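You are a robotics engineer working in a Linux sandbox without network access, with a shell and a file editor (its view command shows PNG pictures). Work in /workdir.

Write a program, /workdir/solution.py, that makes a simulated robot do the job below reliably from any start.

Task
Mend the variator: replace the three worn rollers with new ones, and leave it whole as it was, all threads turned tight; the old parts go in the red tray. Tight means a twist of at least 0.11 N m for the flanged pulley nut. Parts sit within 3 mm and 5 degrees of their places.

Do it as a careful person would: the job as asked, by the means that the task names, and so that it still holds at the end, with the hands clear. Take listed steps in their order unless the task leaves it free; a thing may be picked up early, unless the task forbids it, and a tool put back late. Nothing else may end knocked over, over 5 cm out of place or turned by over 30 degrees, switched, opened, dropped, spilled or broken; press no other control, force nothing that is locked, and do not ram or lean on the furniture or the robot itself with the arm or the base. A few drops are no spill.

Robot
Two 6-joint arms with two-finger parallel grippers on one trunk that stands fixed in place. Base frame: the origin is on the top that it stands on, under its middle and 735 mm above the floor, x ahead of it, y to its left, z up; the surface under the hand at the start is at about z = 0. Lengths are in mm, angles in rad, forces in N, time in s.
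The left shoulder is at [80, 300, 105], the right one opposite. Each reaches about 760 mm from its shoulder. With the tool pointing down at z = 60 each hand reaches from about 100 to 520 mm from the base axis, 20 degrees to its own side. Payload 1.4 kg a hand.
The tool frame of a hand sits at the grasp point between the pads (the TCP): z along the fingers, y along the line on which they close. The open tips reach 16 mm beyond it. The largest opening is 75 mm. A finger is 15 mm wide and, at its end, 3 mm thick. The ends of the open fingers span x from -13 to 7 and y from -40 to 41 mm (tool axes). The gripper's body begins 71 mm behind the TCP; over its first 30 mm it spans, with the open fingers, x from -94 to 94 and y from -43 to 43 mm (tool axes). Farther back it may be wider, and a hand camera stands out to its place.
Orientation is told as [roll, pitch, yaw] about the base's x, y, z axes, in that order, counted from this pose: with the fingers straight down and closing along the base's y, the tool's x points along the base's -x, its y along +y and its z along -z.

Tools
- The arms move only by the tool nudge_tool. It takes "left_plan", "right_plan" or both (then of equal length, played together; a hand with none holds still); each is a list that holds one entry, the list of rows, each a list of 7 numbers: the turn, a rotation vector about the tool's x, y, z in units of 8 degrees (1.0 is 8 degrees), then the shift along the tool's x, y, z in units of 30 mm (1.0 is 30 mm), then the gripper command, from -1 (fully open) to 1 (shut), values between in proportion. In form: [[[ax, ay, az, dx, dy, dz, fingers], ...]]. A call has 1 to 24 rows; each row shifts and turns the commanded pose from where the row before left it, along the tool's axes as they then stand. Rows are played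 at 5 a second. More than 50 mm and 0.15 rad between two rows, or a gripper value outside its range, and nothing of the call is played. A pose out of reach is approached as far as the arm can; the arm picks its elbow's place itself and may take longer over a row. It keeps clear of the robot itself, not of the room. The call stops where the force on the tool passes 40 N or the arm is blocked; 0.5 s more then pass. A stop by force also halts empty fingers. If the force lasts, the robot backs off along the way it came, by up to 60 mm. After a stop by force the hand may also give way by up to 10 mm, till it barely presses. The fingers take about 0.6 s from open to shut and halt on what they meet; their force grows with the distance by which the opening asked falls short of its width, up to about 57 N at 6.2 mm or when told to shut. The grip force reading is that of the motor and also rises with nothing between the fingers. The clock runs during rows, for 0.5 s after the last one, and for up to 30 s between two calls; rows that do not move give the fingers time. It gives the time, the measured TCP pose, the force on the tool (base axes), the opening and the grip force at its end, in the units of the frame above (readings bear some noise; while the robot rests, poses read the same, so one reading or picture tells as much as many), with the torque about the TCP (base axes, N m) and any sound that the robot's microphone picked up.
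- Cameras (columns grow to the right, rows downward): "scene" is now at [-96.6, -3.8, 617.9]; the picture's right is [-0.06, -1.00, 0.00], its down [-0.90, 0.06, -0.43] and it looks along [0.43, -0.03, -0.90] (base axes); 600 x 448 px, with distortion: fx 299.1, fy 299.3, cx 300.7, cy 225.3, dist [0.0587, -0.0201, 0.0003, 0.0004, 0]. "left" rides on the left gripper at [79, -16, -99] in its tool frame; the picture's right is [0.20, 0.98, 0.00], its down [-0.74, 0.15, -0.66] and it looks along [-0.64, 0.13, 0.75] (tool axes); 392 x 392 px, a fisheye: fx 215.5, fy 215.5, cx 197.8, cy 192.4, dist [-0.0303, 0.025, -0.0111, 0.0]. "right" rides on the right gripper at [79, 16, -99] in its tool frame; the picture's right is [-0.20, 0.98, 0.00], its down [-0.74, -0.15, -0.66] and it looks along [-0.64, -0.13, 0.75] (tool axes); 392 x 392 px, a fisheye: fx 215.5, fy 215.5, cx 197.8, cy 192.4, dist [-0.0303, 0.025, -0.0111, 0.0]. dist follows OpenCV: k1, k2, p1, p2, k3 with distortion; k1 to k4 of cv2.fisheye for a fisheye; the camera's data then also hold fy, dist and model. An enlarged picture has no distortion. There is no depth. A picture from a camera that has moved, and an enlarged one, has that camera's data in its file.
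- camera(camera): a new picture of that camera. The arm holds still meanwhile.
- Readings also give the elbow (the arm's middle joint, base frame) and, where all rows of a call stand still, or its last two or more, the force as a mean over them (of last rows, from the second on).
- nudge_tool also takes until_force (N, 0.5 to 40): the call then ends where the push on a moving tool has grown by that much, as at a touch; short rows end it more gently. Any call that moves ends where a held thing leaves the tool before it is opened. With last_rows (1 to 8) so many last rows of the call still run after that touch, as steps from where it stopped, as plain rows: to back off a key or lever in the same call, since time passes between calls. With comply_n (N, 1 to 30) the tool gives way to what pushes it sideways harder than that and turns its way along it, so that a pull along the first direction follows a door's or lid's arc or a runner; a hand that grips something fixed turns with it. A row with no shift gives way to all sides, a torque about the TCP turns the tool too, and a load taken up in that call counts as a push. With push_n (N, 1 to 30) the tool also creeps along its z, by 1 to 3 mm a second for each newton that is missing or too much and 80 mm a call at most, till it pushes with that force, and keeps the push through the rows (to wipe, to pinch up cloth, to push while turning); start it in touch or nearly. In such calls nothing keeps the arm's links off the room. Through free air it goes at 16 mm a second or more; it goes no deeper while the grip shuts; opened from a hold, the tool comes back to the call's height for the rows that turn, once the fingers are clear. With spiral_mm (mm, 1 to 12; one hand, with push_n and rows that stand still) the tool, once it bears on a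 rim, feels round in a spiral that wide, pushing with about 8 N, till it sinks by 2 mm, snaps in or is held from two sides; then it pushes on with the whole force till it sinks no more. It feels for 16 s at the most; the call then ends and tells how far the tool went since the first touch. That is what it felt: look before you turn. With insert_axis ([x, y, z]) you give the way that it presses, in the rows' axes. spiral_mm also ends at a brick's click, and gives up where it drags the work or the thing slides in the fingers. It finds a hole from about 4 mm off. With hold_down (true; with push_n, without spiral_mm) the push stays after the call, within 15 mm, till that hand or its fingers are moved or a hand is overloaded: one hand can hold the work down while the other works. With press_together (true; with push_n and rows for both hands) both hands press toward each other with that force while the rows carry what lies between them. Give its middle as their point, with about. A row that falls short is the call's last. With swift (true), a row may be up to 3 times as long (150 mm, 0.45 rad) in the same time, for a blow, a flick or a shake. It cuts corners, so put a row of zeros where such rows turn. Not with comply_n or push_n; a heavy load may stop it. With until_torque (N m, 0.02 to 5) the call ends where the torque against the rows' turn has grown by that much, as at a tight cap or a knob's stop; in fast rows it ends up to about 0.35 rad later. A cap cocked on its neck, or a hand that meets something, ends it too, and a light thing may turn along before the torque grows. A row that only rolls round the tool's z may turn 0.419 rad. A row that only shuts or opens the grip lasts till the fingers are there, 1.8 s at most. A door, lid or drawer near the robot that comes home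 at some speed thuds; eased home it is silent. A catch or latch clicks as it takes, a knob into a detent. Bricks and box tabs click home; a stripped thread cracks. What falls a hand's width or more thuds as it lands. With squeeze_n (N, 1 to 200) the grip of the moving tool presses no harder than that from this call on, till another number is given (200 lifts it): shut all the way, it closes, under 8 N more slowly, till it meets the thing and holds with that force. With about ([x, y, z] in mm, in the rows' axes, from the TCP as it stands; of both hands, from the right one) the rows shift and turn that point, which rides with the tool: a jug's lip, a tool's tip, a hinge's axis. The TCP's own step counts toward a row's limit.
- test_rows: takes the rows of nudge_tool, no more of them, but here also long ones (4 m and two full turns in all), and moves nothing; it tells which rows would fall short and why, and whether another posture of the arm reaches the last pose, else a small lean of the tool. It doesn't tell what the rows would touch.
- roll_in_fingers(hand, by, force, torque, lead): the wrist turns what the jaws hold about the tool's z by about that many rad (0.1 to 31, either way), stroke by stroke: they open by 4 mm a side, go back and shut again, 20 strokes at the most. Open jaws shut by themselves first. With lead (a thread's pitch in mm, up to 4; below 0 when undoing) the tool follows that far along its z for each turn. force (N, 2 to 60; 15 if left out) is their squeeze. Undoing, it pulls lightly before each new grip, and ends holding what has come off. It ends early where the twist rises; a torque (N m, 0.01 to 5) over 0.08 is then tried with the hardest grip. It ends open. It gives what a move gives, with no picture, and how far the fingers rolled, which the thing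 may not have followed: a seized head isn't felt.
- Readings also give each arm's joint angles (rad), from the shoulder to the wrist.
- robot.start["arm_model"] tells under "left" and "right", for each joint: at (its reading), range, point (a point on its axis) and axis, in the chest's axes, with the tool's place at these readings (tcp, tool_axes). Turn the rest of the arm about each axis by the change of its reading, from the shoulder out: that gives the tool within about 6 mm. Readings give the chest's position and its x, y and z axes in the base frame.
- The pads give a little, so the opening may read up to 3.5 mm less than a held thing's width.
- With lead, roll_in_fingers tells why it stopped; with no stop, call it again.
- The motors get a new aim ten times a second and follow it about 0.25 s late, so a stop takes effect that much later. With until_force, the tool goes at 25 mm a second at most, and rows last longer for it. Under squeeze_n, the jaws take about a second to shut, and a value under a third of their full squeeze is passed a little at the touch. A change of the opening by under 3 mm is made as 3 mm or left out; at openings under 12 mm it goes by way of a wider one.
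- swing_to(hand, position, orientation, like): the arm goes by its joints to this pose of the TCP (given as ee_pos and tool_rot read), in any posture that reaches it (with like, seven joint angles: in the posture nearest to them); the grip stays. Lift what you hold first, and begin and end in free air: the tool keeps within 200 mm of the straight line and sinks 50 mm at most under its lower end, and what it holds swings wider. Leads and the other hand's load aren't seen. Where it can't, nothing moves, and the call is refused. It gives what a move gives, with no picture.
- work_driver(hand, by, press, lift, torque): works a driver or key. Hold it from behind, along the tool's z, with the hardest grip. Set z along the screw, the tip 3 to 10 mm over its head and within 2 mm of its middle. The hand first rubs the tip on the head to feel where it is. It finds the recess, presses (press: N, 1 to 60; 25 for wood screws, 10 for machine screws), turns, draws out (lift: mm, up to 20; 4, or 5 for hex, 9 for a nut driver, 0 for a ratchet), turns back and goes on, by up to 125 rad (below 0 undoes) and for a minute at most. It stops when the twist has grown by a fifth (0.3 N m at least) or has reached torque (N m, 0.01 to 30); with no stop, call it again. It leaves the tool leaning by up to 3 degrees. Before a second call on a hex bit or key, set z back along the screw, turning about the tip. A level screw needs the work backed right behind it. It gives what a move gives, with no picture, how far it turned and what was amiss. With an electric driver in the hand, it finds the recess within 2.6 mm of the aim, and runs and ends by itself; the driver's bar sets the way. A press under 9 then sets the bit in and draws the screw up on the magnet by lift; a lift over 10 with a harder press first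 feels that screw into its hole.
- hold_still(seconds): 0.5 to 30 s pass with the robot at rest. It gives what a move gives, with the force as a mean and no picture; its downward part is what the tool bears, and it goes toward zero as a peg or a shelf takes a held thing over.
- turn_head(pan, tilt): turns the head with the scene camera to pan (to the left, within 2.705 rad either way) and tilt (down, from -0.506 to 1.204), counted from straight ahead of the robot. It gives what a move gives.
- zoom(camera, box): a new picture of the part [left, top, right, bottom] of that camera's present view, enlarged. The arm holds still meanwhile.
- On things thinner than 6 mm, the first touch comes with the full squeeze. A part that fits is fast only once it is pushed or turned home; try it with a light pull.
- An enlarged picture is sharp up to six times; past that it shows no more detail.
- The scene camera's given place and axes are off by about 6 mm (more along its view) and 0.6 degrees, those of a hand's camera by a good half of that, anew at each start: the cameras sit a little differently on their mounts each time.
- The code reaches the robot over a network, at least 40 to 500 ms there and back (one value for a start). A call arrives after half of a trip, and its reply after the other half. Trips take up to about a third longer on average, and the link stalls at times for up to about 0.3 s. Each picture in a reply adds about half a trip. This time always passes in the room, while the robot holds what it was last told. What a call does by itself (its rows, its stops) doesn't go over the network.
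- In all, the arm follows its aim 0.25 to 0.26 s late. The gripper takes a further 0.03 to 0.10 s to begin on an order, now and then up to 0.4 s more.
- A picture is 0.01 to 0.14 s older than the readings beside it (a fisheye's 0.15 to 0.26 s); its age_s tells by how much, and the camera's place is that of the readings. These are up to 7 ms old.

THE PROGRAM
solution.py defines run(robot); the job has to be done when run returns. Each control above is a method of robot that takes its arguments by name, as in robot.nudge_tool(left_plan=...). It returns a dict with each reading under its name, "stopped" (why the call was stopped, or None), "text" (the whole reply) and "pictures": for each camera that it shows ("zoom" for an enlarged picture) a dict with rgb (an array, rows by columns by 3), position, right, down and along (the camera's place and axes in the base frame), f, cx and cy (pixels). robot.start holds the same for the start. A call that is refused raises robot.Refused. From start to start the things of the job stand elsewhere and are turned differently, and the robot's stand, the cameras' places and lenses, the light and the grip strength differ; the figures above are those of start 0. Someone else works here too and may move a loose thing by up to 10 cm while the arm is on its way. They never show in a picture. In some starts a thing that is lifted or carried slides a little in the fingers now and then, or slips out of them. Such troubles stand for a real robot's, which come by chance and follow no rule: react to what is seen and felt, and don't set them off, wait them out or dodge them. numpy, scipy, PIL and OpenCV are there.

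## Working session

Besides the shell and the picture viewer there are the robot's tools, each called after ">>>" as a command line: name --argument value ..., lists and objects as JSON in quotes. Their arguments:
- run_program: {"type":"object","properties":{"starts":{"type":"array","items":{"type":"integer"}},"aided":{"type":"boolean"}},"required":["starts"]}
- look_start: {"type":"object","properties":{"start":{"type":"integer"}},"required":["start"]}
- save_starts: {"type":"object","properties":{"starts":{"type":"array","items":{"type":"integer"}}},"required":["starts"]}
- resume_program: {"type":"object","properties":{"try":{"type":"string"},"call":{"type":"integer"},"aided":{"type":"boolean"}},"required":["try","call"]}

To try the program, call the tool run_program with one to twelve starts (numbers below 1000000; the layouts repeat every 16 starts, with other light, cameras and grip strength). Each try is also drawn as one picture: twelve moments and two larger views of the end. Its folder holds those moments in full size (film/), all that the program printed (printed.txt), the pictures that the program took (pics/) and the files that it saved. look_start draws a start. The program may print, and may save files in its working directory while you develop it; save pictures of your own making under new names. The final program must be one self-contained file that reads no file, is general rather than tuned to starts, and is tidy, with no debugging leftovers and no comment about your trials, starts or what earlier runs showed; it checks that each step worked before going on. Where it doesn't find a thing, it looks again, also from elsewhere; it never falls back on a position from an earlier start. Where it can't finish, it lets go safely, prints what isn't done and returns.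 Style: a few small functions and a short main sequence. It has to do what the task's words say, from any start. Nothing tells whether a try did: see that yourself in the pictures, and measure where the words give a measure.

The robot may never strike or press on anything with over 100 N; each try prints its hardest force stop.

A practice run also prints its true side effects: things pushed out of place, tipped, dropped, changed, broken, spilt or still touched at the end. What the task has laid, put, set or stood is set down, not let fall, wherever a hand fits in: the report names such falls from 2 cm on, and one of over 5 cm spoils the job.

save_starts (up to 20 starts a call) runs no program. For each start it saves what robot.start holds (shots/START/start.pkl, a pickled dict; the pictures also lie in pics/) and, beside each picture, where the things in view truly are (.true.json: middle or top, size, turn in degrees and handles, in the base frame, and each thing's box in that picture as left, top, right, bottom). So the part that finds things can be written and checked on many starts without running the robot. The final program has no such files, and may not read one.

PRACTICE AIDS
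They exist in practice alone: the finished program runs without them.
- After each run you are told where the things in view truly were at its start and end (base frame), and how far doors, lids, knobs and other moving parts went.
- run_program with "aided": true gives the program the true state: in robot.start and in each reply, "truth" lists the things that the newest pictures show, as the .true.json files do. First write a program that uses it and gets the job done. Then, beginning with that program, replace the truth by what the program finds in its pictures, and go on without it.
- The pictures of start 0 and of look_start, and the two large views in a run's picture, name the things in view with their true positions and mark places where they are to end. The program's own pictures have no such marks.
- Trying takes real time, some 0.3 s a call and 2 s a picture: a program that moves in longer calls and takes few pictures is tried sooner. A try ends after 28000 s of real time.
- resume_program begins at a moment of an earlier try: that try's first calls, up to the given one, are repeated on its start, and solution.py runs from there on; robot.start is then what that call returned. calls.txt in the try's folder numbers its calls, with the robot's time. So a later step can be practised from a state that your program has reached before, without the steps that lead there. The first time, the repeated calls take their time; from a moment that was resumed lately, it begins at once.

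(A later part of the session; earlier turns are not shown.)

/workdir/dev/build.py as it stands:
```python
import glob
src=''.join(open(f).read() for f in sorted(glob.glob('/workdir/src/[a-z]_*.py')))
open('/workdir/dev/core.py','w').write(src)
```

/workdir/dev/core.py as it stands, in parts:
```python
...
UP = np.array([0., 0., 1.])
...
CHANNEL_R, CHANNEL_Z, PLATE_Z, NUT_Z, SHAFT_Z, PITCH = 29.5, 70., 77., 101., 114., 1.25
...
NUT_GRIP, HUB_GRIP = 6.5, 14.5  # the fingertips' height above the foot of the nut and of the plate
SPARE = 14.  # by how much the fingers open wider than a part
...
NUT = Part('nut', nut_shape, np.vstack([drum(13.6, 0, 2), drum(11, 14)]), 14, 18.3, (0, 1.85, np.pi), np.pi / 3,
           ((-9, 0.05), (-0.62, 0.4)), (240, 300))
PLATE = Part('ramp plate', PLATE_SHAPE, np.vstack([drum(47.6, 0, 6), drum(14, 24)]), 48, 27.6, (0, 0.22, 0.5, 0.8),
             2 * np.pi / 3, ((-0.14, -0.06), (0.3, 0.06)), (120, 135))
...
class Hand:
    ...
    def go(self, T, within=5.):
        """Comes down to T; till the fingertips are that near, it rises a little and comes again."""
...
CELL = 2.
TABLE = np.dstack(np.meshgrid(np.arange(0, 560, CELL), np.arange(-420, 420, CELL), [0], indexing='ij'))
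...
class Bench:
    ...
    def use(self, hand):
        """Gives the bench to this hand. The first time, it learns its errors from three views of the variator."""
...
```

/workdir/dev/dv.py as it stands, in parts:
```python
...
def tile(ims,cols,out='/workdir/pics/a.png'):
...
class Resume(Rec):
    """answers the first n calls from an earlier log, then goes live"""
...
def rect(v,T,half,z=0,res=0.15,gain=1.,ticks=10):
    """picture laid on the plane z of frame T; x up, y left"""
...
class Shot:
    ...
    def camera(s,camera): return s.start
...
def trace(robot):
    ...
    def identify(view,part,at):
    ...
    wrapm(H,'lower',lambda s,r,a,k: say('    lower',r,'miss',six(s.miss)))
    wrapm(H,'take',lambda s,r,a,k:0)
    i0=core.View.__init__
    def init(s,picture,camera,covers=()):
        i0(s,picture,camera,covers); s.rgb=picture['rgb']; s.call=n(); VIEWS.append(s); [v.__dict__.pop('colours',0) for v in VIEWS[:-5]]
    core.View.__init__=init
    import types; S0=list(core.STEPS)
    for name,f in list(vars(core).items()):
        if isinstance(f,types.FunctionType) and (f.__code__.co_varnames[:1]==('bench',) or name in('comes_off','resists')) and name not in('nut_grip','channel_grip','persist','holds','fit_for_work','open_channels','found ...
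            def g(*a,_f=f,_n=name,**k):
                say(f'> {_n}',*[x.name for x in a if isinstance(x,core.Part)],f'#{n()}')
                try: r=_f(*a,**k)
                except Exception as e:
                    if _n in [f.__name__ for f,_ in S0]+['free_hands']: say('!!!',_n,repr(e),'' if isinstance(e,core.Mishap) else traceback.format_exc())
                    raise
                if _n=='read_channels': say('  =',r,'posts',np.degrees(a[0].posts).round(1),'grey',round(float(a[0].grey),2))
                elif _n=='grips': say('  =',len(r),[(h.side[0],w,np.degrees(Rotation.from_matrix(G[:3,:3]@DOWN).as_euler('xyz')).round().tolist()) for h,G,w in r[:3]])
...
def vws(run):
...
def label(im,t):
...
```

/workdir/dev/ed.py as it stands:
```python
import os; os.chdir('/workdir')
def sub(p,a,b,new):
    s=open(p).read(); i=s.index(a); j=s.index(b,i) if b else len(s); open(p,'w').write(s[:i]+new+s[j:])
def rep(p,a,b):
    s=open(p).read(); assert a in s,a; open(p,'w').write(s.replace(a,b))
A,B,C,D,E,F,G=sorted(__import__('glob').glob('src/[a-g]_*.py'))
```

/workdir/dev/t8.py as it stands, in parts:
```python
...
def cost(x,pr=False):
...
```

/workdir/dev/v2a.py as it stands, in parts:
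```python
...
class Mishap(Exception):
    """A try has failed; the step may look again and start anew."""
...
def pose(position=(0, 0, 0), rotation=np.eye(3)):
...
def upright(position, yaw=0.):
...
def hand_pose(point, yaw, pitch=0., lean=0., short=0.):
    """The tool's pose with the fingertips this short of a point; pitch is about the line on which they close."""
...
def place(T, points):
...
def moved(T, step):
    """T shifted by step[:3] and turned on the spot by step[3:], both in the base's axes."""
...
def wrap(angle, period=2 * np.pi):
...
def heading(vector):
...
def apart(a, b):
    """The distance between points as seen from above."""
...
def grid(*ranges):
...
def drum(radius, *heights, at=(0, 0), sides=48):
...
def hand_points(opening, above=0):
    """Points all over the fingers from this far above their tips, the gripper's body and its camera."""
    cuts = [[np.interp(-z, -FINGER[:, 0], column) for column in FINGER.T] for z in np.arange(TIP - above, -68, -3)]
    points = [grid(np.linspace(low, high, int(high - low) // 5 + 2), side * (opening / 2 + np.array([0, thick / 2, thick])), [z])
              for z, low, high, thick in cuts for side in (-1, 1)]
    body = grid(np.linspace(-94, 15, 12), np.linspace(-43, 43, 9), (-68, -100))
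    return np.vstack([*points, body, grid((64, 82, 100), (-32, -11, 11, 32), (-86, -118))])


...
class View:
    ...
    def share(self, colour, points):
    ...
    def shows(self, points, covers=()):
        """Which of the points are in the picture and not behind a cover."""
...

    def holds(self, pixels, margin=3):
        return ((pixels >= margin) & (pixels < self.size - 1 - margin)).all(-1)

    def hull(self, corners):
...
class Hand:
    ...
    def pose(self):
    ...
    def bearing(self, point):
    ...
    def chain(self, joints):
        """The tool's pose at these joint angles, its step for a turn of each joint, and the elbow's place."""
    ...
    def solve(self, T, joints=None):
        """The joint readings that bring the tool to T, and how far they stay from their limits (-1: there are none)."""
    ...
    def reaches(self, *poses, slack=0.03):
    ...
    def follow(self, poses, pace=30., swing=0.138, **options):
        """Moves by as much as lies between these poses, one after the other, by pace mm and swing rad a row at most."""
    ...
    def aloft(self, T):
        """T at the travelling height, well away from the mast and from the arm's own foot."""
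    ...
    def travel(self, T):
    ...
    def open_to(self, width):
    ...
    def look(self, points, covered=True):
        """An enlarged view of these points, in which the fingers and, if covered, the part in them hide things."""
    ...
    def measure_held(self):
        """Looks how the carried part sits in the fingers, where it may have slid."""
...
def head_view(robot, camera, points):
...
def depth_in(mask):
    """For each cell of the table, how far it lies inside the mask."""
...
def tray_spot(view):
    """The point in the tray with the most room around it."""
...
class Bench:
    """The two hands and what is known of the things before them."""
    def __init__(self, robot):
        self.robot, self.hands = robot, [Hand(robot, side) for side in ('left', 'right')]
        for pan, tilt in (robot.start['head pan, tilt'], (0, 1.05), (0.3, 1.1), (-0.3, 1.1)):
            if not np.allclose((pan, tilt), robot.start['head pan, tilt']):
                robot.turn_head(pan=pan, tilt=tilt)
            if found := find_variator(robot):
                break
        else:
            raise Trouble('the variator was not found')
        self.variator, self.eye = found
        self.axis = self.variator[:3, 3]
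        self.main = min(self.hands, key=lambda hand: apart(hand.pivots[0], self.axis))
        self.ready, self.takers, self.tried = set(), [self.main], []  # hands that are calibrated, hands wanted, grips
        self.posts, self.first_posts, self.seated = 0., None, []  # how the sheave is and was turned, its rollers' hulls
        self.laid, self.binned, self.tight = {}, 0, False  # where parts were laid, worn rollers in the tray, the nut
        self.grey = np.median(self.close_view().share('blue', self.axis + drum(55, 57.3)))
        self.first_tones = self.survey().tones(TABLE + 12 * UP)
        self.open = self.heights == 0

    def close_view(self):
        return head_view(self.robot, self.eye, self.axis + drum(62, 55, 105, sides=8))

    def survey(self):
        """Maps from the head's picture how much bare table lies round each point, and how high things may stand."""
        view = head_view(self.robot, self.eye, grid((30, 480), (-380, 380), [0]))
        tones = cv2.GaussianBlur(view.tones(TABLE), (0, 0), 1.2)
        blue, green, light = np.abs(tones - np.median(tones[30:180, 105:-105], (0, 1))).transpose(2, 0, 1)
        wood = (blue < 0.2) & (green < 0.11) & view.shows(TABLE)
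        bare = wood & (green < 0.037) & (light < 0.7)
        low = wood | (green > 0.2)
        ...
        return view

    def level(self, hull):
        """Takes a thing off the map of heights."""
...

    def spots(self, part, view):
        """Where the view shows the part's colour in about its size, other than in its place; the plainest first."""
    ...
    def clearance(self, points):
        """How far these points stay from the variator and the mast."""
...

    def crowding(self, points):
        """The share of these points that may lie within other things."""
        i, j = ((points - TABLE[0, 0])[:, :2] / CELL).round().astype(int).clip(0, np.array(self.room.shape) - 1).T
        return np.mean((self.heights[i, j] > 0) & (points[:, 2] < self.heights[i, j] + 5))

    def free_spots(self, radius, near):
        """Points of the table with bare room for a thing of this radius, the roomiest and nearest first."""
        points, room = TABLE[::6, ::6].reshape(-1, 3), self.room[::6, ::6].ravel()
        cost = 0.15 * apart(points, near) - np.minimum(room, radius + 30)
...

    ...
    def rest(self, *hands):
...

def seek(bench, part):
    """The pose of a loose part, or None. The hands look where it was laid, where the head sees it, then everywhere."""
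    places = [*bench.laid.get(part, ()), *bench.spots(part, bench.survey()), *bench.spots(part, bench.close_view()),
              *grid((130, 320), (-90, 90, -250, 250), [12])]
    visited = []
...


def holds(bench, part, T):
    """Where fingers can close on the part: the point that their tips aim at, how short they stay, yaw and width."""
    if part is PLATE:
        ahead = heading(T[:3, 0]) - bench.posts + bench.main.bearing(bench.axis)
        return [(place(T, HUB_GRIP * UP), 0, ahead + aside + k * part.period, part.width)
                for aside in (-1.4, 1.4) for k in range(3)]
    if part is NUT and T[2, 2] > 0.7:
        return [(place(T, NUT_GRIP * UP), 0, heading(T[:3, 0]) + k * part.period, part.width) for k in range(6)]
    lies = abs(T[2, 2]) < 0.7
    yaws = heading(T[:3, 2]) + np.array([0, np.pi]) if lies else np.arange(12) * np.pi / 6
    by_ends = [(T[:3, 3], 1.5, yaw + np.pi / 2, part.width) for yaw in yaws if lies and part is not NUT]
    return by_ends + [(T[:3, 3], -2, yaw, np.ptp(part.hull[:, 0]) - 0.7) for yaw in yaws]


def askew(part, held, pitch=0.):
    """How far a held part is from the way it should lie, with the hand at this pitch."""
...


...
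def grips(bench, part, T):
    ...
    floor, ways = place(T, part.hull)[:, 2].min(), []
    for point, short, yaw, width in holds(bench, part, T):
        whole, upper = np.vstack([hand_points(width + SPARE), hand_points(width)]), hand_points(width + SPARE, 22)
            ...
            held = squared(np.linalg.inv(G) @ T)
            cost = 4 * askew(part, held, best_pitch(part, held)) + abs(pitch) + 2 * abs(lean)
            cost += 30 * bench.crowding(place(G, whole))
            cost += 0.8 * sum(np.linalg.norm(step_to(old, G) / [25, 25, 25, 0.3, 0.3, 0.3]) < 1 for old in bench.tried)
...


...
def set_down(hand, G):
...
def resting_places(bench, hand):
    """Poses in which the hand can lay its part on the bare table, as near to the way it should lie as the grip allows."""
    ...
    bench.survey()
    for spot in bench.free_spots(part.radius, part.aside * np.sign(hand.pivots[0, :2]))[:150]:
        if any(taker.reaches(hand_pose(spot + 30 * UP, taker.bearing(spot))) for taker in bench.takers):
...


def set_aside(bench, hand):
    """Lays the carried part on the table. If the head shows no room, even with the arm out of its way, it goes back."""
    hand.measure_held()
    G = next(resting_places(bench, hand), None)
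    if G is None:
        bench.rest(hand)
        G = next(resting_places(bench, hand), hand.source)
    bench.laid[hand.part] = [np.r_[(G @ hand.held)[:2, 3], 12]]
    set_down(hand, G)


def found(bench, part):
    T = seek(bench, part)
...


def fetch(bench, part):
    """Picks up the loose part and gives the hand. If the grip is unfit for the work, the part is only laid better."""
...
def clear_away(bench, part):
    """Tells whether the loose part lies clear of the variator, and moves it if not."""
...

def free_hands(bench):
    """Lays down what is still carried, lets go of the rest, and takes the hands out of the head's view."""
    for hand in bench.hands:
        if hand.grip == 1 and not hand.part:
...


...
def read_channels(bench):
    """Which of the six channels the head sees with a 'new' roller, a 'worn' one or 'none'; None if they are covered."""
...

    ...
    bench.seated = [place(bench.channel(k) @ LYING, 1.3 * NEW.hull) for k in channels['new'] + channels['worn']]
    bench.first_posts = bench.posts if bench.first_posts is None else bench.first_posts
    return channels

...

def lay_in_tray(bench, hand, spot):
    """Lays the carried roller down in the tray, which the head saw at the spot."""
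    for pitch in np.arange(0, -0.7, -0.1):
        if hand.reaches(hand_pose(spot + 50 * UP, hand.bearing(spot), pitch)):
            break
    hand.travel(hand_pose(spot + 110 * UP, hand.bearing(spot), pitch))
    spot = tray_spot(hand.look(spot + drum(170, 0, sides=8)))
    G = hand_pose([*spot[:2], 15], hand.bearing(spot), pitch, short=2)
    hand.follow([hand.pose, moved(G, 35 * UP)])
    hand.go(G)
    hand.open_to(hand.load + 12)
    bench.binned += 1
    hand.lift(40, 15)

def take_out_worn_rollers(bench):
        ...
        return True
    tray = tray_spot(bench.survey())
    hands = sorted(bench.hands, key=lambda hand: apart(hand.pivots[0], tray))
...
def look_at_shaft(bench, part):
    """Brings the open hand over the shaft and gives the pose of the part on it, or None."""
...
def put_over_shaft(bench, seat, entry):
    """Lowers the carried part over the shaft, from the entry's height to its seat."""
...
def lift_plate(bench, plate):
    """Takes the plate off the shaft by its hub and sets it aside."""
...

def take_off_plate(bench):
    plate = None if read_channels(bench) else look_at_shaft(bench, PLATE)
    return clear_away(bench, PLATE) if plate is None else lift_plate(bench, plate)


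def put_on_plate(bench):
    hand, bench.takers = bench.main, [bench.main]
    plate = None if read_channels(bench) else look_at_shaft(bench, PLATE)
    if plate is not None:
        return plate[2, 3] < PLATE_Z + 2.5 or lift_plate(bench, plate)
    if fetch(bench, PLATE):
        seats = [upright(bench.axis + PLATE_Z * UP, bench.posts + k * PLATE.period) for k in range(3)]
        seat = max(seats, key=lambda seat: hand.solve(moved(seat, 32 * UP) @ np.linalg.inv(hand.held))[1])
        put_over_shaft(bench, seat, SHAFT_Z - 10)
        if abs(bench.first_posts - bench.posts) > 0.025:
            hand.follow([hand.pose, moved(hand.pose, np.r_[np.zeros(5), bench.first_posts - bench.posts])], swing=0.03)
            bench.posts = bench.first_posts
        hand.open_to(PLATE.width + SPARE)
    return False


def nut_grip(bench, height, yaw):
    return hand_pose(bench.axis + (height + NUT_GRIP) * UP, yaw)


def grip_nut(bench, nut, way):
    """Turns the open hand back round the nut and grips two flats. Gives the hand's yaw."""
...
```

View /workdir/pics/a.png

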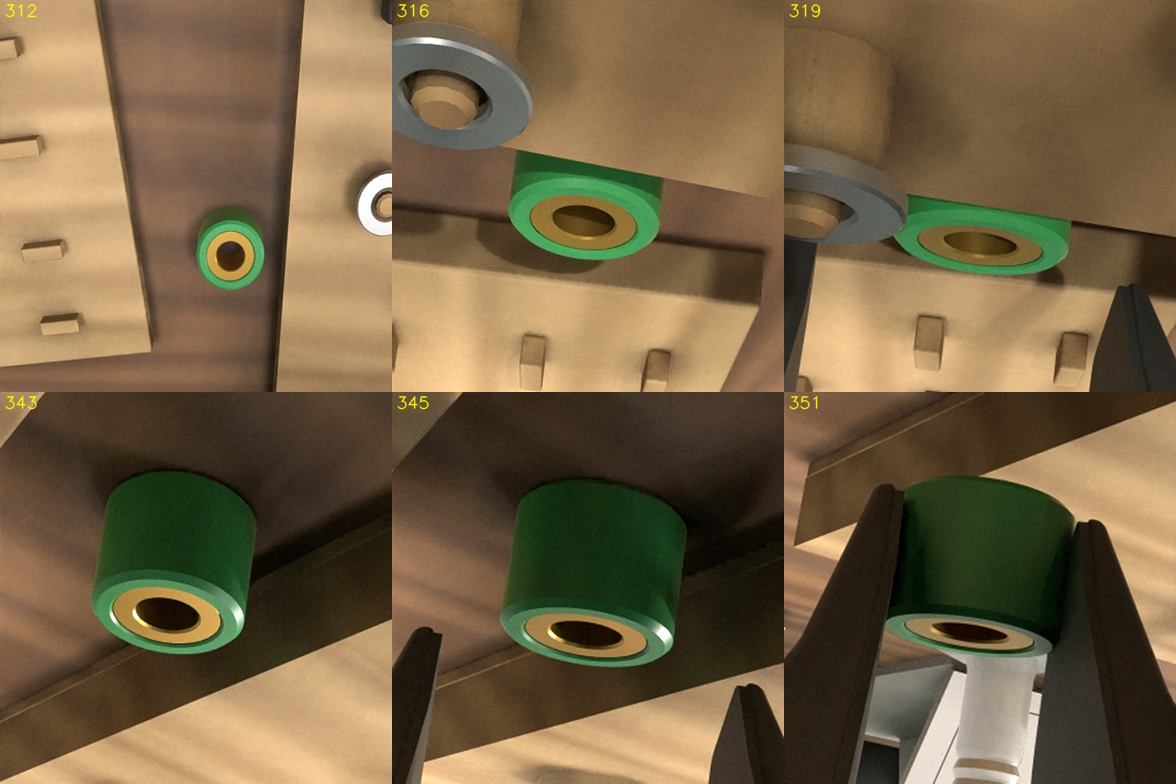

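```bash
cd /workdir; python3 - <<'EOF'
import sys; sys.path.insert(0,'/workdir/dev')
import os; os.chdir('/workdir')
from ed import *
print(A,B,C,D,E,F,G)
rep(B,"grid((64, 82, 100), (-32, -11, 11, 32), (-86, -118))","grid(np.linspace(64, 100, 6), np.linspace(-32, 32, 9), (-86, -118))")
sub(D,"        self.posts, self.first_posts","    def close_view",'''        self.posts, self.turn, self.seated = 0., 0., []  # how the sheave is and the plate was turned, the rollers' hulls
        self.laid, self.binned, self.tight = {}, 0, False  # where parts were laid, worn rollers in the tray, the nut
        self.grey = np.median(self.close_view().share('blue', self.axis + drum(55, 57.3)))
        self.bare, self.heights = np.zeros(TABLE.shape[:2], bool), np.full(TABLE.shape[:2], 55.)
        self.open = apart(TABLE, (200, 0)) < 190
        self.first_tones = self.survey().tones(TABLE + 12 * UP)
        self.open = self.bare

''')
sub(D,"    def survey(self)","    def level",'''    def survey(self, view=None):
        """Maps where the table is bare and how high things may stand, as far as the view, or the head, shows it."""
        self.overview = view = view or head_view(self.robot, self.eye, grid((30, 480), (-380, 380), [0]))
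        shown, tones = view.shows(TABLE), cv2.GaussianBlur(view.tones(TABLE), (0, 0), 1.2)
        if (shown & self.open).sum() > 300:
            blue, green, light = np.abs(tones - np.median(tones[shown & self.open], 0)).transpose(2, 0, 1)
            wood = (blue < 0.2) & (green < 0.11)
            bare, low = wood & (green < 0.037) & (light < 0.7), wood | (green > 0.2)
            heights = np.where(bare, 0, np.where(low, 18, np.maximum(55, 1.5 * depth_in(~low))))
            self.bare, self.heights = np.where(shown, bare, self.bare), np.where(shown, heights, self.heights)
            self.level(place(self.variator, np.vstack([drum(100, 0), drum(55, 100)])))
        return view

''')
sub(D,"    def crowding","    def free_spots",'''    def crowding(self, points):
        """How deep these points may lie within other things."""
        i, j = ((points - TABLE[0, 0])[:, :2] / CELL).round().astype(int).clip(0, np.array(self.bare.shape) - 1).T
        return np.sort((self.heights[i, j] > 0) * (self.heights[i, j] + 5 - points[:, 2]).clip(0))[-8:].mean()

''')
rep(D,"self.room[::6, ::6].ravel()","depth_in(self.bare)[::6, ::6].ravel()")
sub(E,"def seek(bench","def holds",'''def likely_places(bench, part):
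    """Where to look for a loose part: where it was laid, where the head sees it, and then all over the table."""
    if part in bench.laid:
        yield np.r_[bench.laid[part][:2, 3], 12]
    bench.rest(*bench.hands)
    yield from bench.spots(part, bench.survey()) + bench.spots(part, bench.close_view())
    yield from grid((130, 320), (-90, 90, -250, 250), [12])


def look_down(bench, hand, G):
    """Brings the hand high over this pose and maps the table around it. Gives the view."""
    hand.travel(hand.aloft(G))
    return bench.survey(hand.look(G[:3, 3] * [1, 1, 0] + drum(150, 0, sides=8)))


def inspect(bench, part, at, further=2):
    """The part's pose as a hand sees it at this point, or at one of a few further ones that it sees from there."""
    hand = bench.use(min(bench.hands, key=lambda hand: apart(hand.pivots[0], at) - 120 * (hand in bench.takers)))
    others = bench.spots(part, look_down(bench, hand, hand_pose(np.clip(at, -330, 350), hand.bearing(at))))
    view = hand.look(at + drum(part.radius + 35, 0, sides=8))
    near = [spot for spot in bench.spots(part, view) if apart(spot, at) < 35]
    fits = itertools.chain((identify(view, part, spot) for spot in sorted(near, key=lambda spot: apart(spot, at))[:2] + [at]),
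                           (inspect(bench, part, spot, 0) for spot in others[:further] if apart(spot, at) > 20))
    return next((T for T in fits if T is not None), None)


def seek(bench, part):
    """The pose of a loose part, or None. Of turns that look the same, it gives the one that the part was laid with."""
    for at in likely_places(bench, part):
        with suppress(Mishap):
            if (T := inspect(bench, part, at)) is not None:
                change = heading((np.linalg.inv(T) @ bench.laid.get(part, T))[:3, 0])
                return T @ upright((0, 0, 0), change - wrap(change, part.period)) if part.period else T
    return None


''')
sub(E,"def holds","def askew",'''def holds(bench, part, T):
    """Where fingers can close on the part: the point that their tips aim at, how short they stay, yaw, width, cost."""
    if part is PLATE:
        ahead = heading(T[:3, 0]) - bench.turn + bench.main.bearing(bench.axis)
        return [(place(T, HUB_GRIP * UP), 0, ahead + aside + k * part.period, part.width, 0.5 * abs(k))
                for aside in (-1.4, 1.4) for k in (-1, 0, 1)]
    if part is NUT and T[2, 2] > 0.7:
        return [(place(T, NUT_GRIP * UP), 0, heading(T[:3, 0]) + k * part.period, part.width, 0) for k in range(6)]
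    lies = abs(T[2, 2]) < 0.7
    yaws = heading(T[:3, 2]) + np.array([0, np.pi]) if lies else np.arange(12) * np.pi / 6
    by_ends = [(T[:3, 3], 1.5, yaw + np.pi / 2, part.width, 0) for yaw in yaws if lies and part is not NUT]
    return by_ends + [(T[:3, 3], -2, yaw, np.ptp(part.hull[:, 0]) - 0.7, 0) for yaw in yaws]


''')
rep(E,"for point, short, yaw, width in holds","for point, short, yaw, width, extra in holds")
rep(E,"cost = 4 * askew","cost = extra + 4 * askew")
rep(E,"cost += 30 * bench.crowding(place(G, whole))","cost += bench.crowding(place(G, whole)) / 10")
rep(E,"    bench.survey()\n    for spot in bench.free_spots","    for spot in bench.free_spots")
sub(E,"def set_aside","def found",'''def set_aside(bench, hand):
    """Lays the carried part on the table, after a look at the place. If there is no room, it goes back."""
    hand.measure_held()
    G = next(resting_places(bench, hand), hand.source)
    look_down(bench, hand, G)
    hand.measure_held()
    G = next(resting_places(bench, hand), G)
    bench.laid[hand.part] = G @ hand.held
    set_down(hand, G)


''')
rep(F,"    bench.first_posts = bench.posts if bench.first_posts is None else bench.first_posts\n","")
rep(F,"tray_spot(bench.survey())","tray_spot(bench.overview)")
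sub(F,"def take_off_plate","def nut_grip",'''def take_off_plate(bench):
    plate = None if read_channels(bench) else look_at_shaft(bench, PLATE)
    if plate is None:
        return clear_away(bench, PLATE)
    bench.turn = heading(plate[:3, 0])
    return lift_plate(bench, plate)


def put_on_plate(bench):
    hand, bench.takers = bench.main, [bench.main]
    plate = None if read_channels(bench) else look_at_shaft(bench, PLATE)
    if plate is not None:
        return plate[2, 3] < PLATE_Z + 2.5 or lift_plate(bench, plate)
    if fetch(bench, PLATE):
        off = wrap(bench.posts - bench.turn, PLATE.period)
        seats = [upright(bench.axis + PLATE_Z * UP, bench.turn + off + k * PLATE.period) for k in (0, 1, -1)]
        seat = max(seats, key=lambda seat: min(0, hand.solve(moved(seat, 32 * UP) @ np.linalg.inv(hand.held))[1]))
        put_over_shaft(bench, seat, SHAFT_Z - 10)
        if abs(off) > 0.035:
            hand.follow([hand.pose, moved(hand.pose, np.r_[np.zeros(5), -off])], swing=0.03)
            bench.posts -= off
        hand.open_to(PLATE.width + SPARE)
    return False


''')
rep(G,"            free_hands(bench)\n            if step","            free_hands(bench)\n            bench.survey()\n            if step")
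rep('dev/dv.py',"'found',","'found','likely_places',")
EOF
python3 dev/build.py
cat > dev/t32.py <<'EOF'
# maps from head and hand views of recorded runs
from dv import *
import re,sys
def bench_of(run):
    r=Resume(None,run,10**6); b=Bench(r); return b
def mp(b):
    h=b.heights; im=np.dstack([np.clip(h*3,0,255),np.where(b.bare,110,0),np.where(h==18,200,0)]).astype(np.uint8)
    return np.ascontiguousarray(im[::-1,::-1])
if __name__=='__main__':
    ims=[]
    for run in sys.argv[1:]:
        b=bench_of(run); V=vws(run); ims.append(label(mp(b),run))
        wide=[k for k,v in V.items() if v.rgb.shape[1]==392 and v.f<420 and v.camera[2,3]>200]
        print(run,[(k,int(V[k].f)) for k in wide])
        for k in wide[:1]:
            b.survey(V[k]); ims.append(label(mp(b),k)); ims.append(rect(V[k],pose([280,0,0]),420,0,2,1.3,0)[70:350])
    tile(ims,3)
EOF
cd dev; python3 t32.py 020_start0 020_start9 020_start12 020_start4 | cut -c1-300
```

```text
src/a_geom.py src/b_vision.py src/c_hand.py src/d_scene.py src/e_carry.py src/f_job.py src/g_main.py
020_start0 [(8, 416), (15, 395), (22, 346), (47, 353), (73, 359), (111, 394), (123, 397), (126, 382), (128, 346), (149, 391), (155, 375), (157, 419), (163, 271), (165, 262), (174, 91), (193, 120), (203, 294), (205, 270), (213, 117), (239, 272), (241, 255), (268, 289), (270, 284), (327, 288), (329, 2
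020_start9 [(8, 411), (15, 397), (22, 338), (50, 349), (76, 355), (117, 390), (129, 394), (133, 386), (135, 351), (152, 391), (158, 388), (165, 280), (167, 287), (174, 117), (185, 302), (187, 283), (195, 119), (214, 122), (265, 284), (267, 281), (400, 384), (414, 403), (418, 382), (431, 386), (438, 
020_start12 [(15, 414), (23, 357), (48, 367), (75, 366), (117, 407), (129, 403), (133, 400), (135, 364), (155, 379), (157, 414), (167, 295), (169, 271), (177, 91), (188, 262), (190, 267), (200, 91), (219, 119), (245, 292), (247, 288), (331, 309), (333, 298), (365, 404), (376, 407), (383, 405), (402,
020_start4 [(8, 412), (15, 411), (23, 359), (48, 368), (75, 368), (116, 415), (126, 418), (129, 388), (131, 357), (154, 309), (156, 311), (164, 172), (175, 292), (177, 292), (186, 165), (196, 401), (205, 171), (217, 364), (237, 285), (239, 271), (267, 294), (269, 284), (326, 412), (328, 395), (337, 
```

View /workdir/pics/a.png

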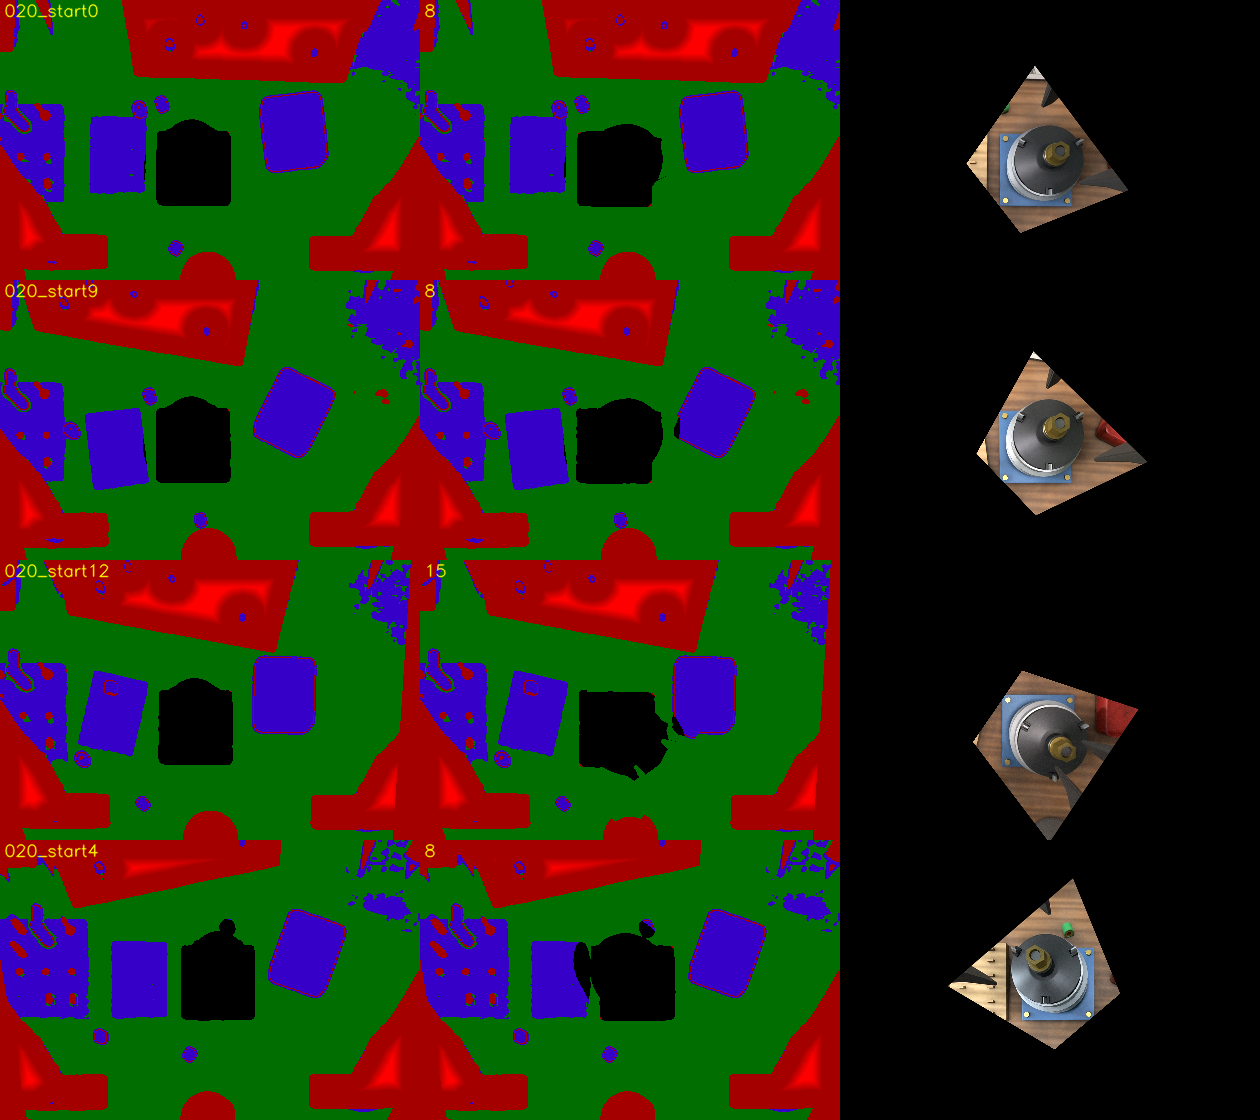

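```bash
cd /workdir; python3 - <<'EOF'
import sys; sys.path.insert(0,'/workdir/dev')
from ed import *
sub(D,"            blue, green, light = np.abs(tones","            self.bare, self.heights = np.where",'''            blue, green, light = (tones - np.median(tones[shown & self.open], 0)).transpose(2, 0, 1)
            bare = (abs(blue) < 0.2) & (abs(green) < 0.037) & (abs(light) < 0.7)
            low = ((abs(blue) < 0.2) & (green > -0.11)) | ((green > 0.06) & (blue < 4 * green))  # wood, rollers
            tray = depth_in(depth_in(green < -0.2) < 20) < 28
            heights = np.select([bare, tray & (depth_in(tray) > 0) & (green < -0.037), low], [0, 30, 18],
                                np.maximum(55, 1.5 * depth_in(~low)))
''')
rep(D,"tray & (depth_in(tray) > 0) & (green < -0.037)","tray & (green < -0.037)")
rep(E,"drum(150, 0, sides=8)","drum(130, 0, sides=8)")
EOF
python3 dev/build.py; cd dev; sed -i 's/v.f<420/v.f<200/; s/wide\[:1\]/wide[-1:]/; s/print(run,.*/pass/' t32.py; python3 t32.py 020_start0 020_start9 020_start12 020_start4 | cut -c1-300
```

```text
(no output)
```

View /workdir/pics/a.png

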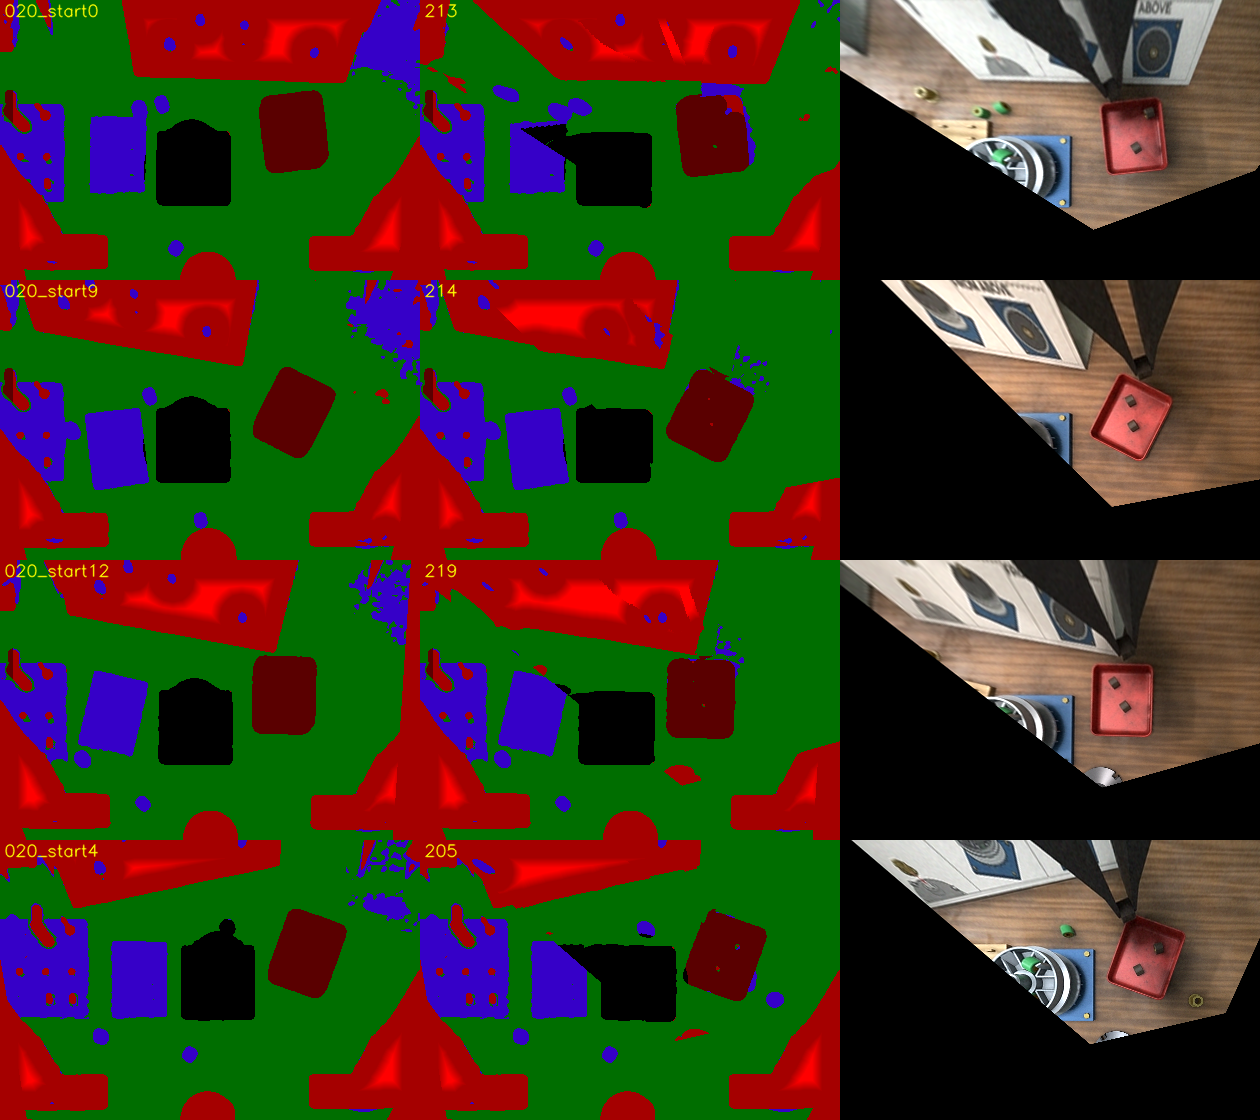

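```bash
cd /workdir; python3 - <<'EOF'
import sys; sys.path.insert(0,'/workdir/dev')
from ed import *
sub(F,"def lay_in_tray","    hand.go(G)\n    hand.open_to(hand.load + 12)",'''def lay_in_tray(bench, hand, spot):
    """Lays the carried roller down in the tray, which the head saw at the spot."""
    spot = tray_spot(look_down(bench, hand, hand_pose(spot, hand.bearing(spot))))
    upper, ways = hand_points(32, 25), []
    for pitch, angle in grid(np.arange(0, -0.7, -0.1), (0, 0.7, -0.7, 1.4, -1.4)):
        G = hand_pose([*spot[:2], 15], hand.bearing(spot) + angle, pitch, short=2)
        if hand.reaches(G, moved(G, 35 * UP)) and bench.clearance(place(G, upper)) > 9:
            ways.append((bench.crowding(place(G, upper)) / 10 + abs(pitch) + 0.1 * abs(angle), G))
    if not ways:
        raise Mishap('the tray is out of reach')
    G = min(ways, key=lambda way: way[0])[1]
    hand.travel(moved(G, 35 * UP))
''')
EOF
python3 dev/build.py; cd dev; python3 t31.py 2>&1 | head -12 | cut -c1-200
```

```text
0 off [-14.2  -0.2  -0. ]
    [326.  88.  10.]  [-8. -5.] 1.9s [('l', 14.4, [0.0, 0.0, 24.0])] -> [108. 132.  10.] [ 0.87 -0.5   0.  ] 0.0
    [314. 132.   8.] stands [-11.  -5.] 4.5s [('l', 19.3, [0.0, -38.0, -30.0])] -> [ 72. 120.  12.] [-0.9  -0.13  0.41] 28.0
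    [65. 63. 10.]  [-3. -1.] 0.6s [('l', 14.4, [0.0, 0.0, 146.0])] -> [108. 132.  10.] [-0.87  0.5   0.  ] 0.0
9 off [-9.7 -0.4 -0. ]
    [302. 112.  10.]  [-8. -3.] 1.4s [('l', 14.4, [0.0, 0.0, 18.0])] -> [ 96. 120.  10.] [-0.82  0.57  0.  ] 0.0
    [230. 260.   8.] stands [-13.  -9.] 6.1s [('l', 19.3, [0.0, -20.0, -60.0])] -> [ 72. 120.  12.] [-0.74 -0.1   0.67] 28.0
    [75. 16. 10.]  [-5. -4.] 0.6s [('r', 19.3, [8.0, 0.0, 102.0])] -> [ 144. -120.   10.] [0.42 0.91 0.  ] 0.0
12 off [-10.6  -4.2  -0. ]
    [142. 238.   8.] stands [ -7. -11.] 6.5s [('l', 19.3, [0.0, 27.0, -90.0])] -> [120. 132.  12.] [0.4  0.81 0.42] -38.0
    [286. 188.  20.]  [ 5. -2.] 2.7s [('l', 14.4, [0.0, 0.0, -94.0])] -> [120. 132.  10.] [ 0.9  -0.44  0.  ] 0.0
    [ 58. 126.  10.]  [-3. -2.] 1.8s [('l', 14.4, [0.0, -6.0, -138.0])] -> [120. 132.  10.] [-0.9   0.44  0.  ] 0.0
```

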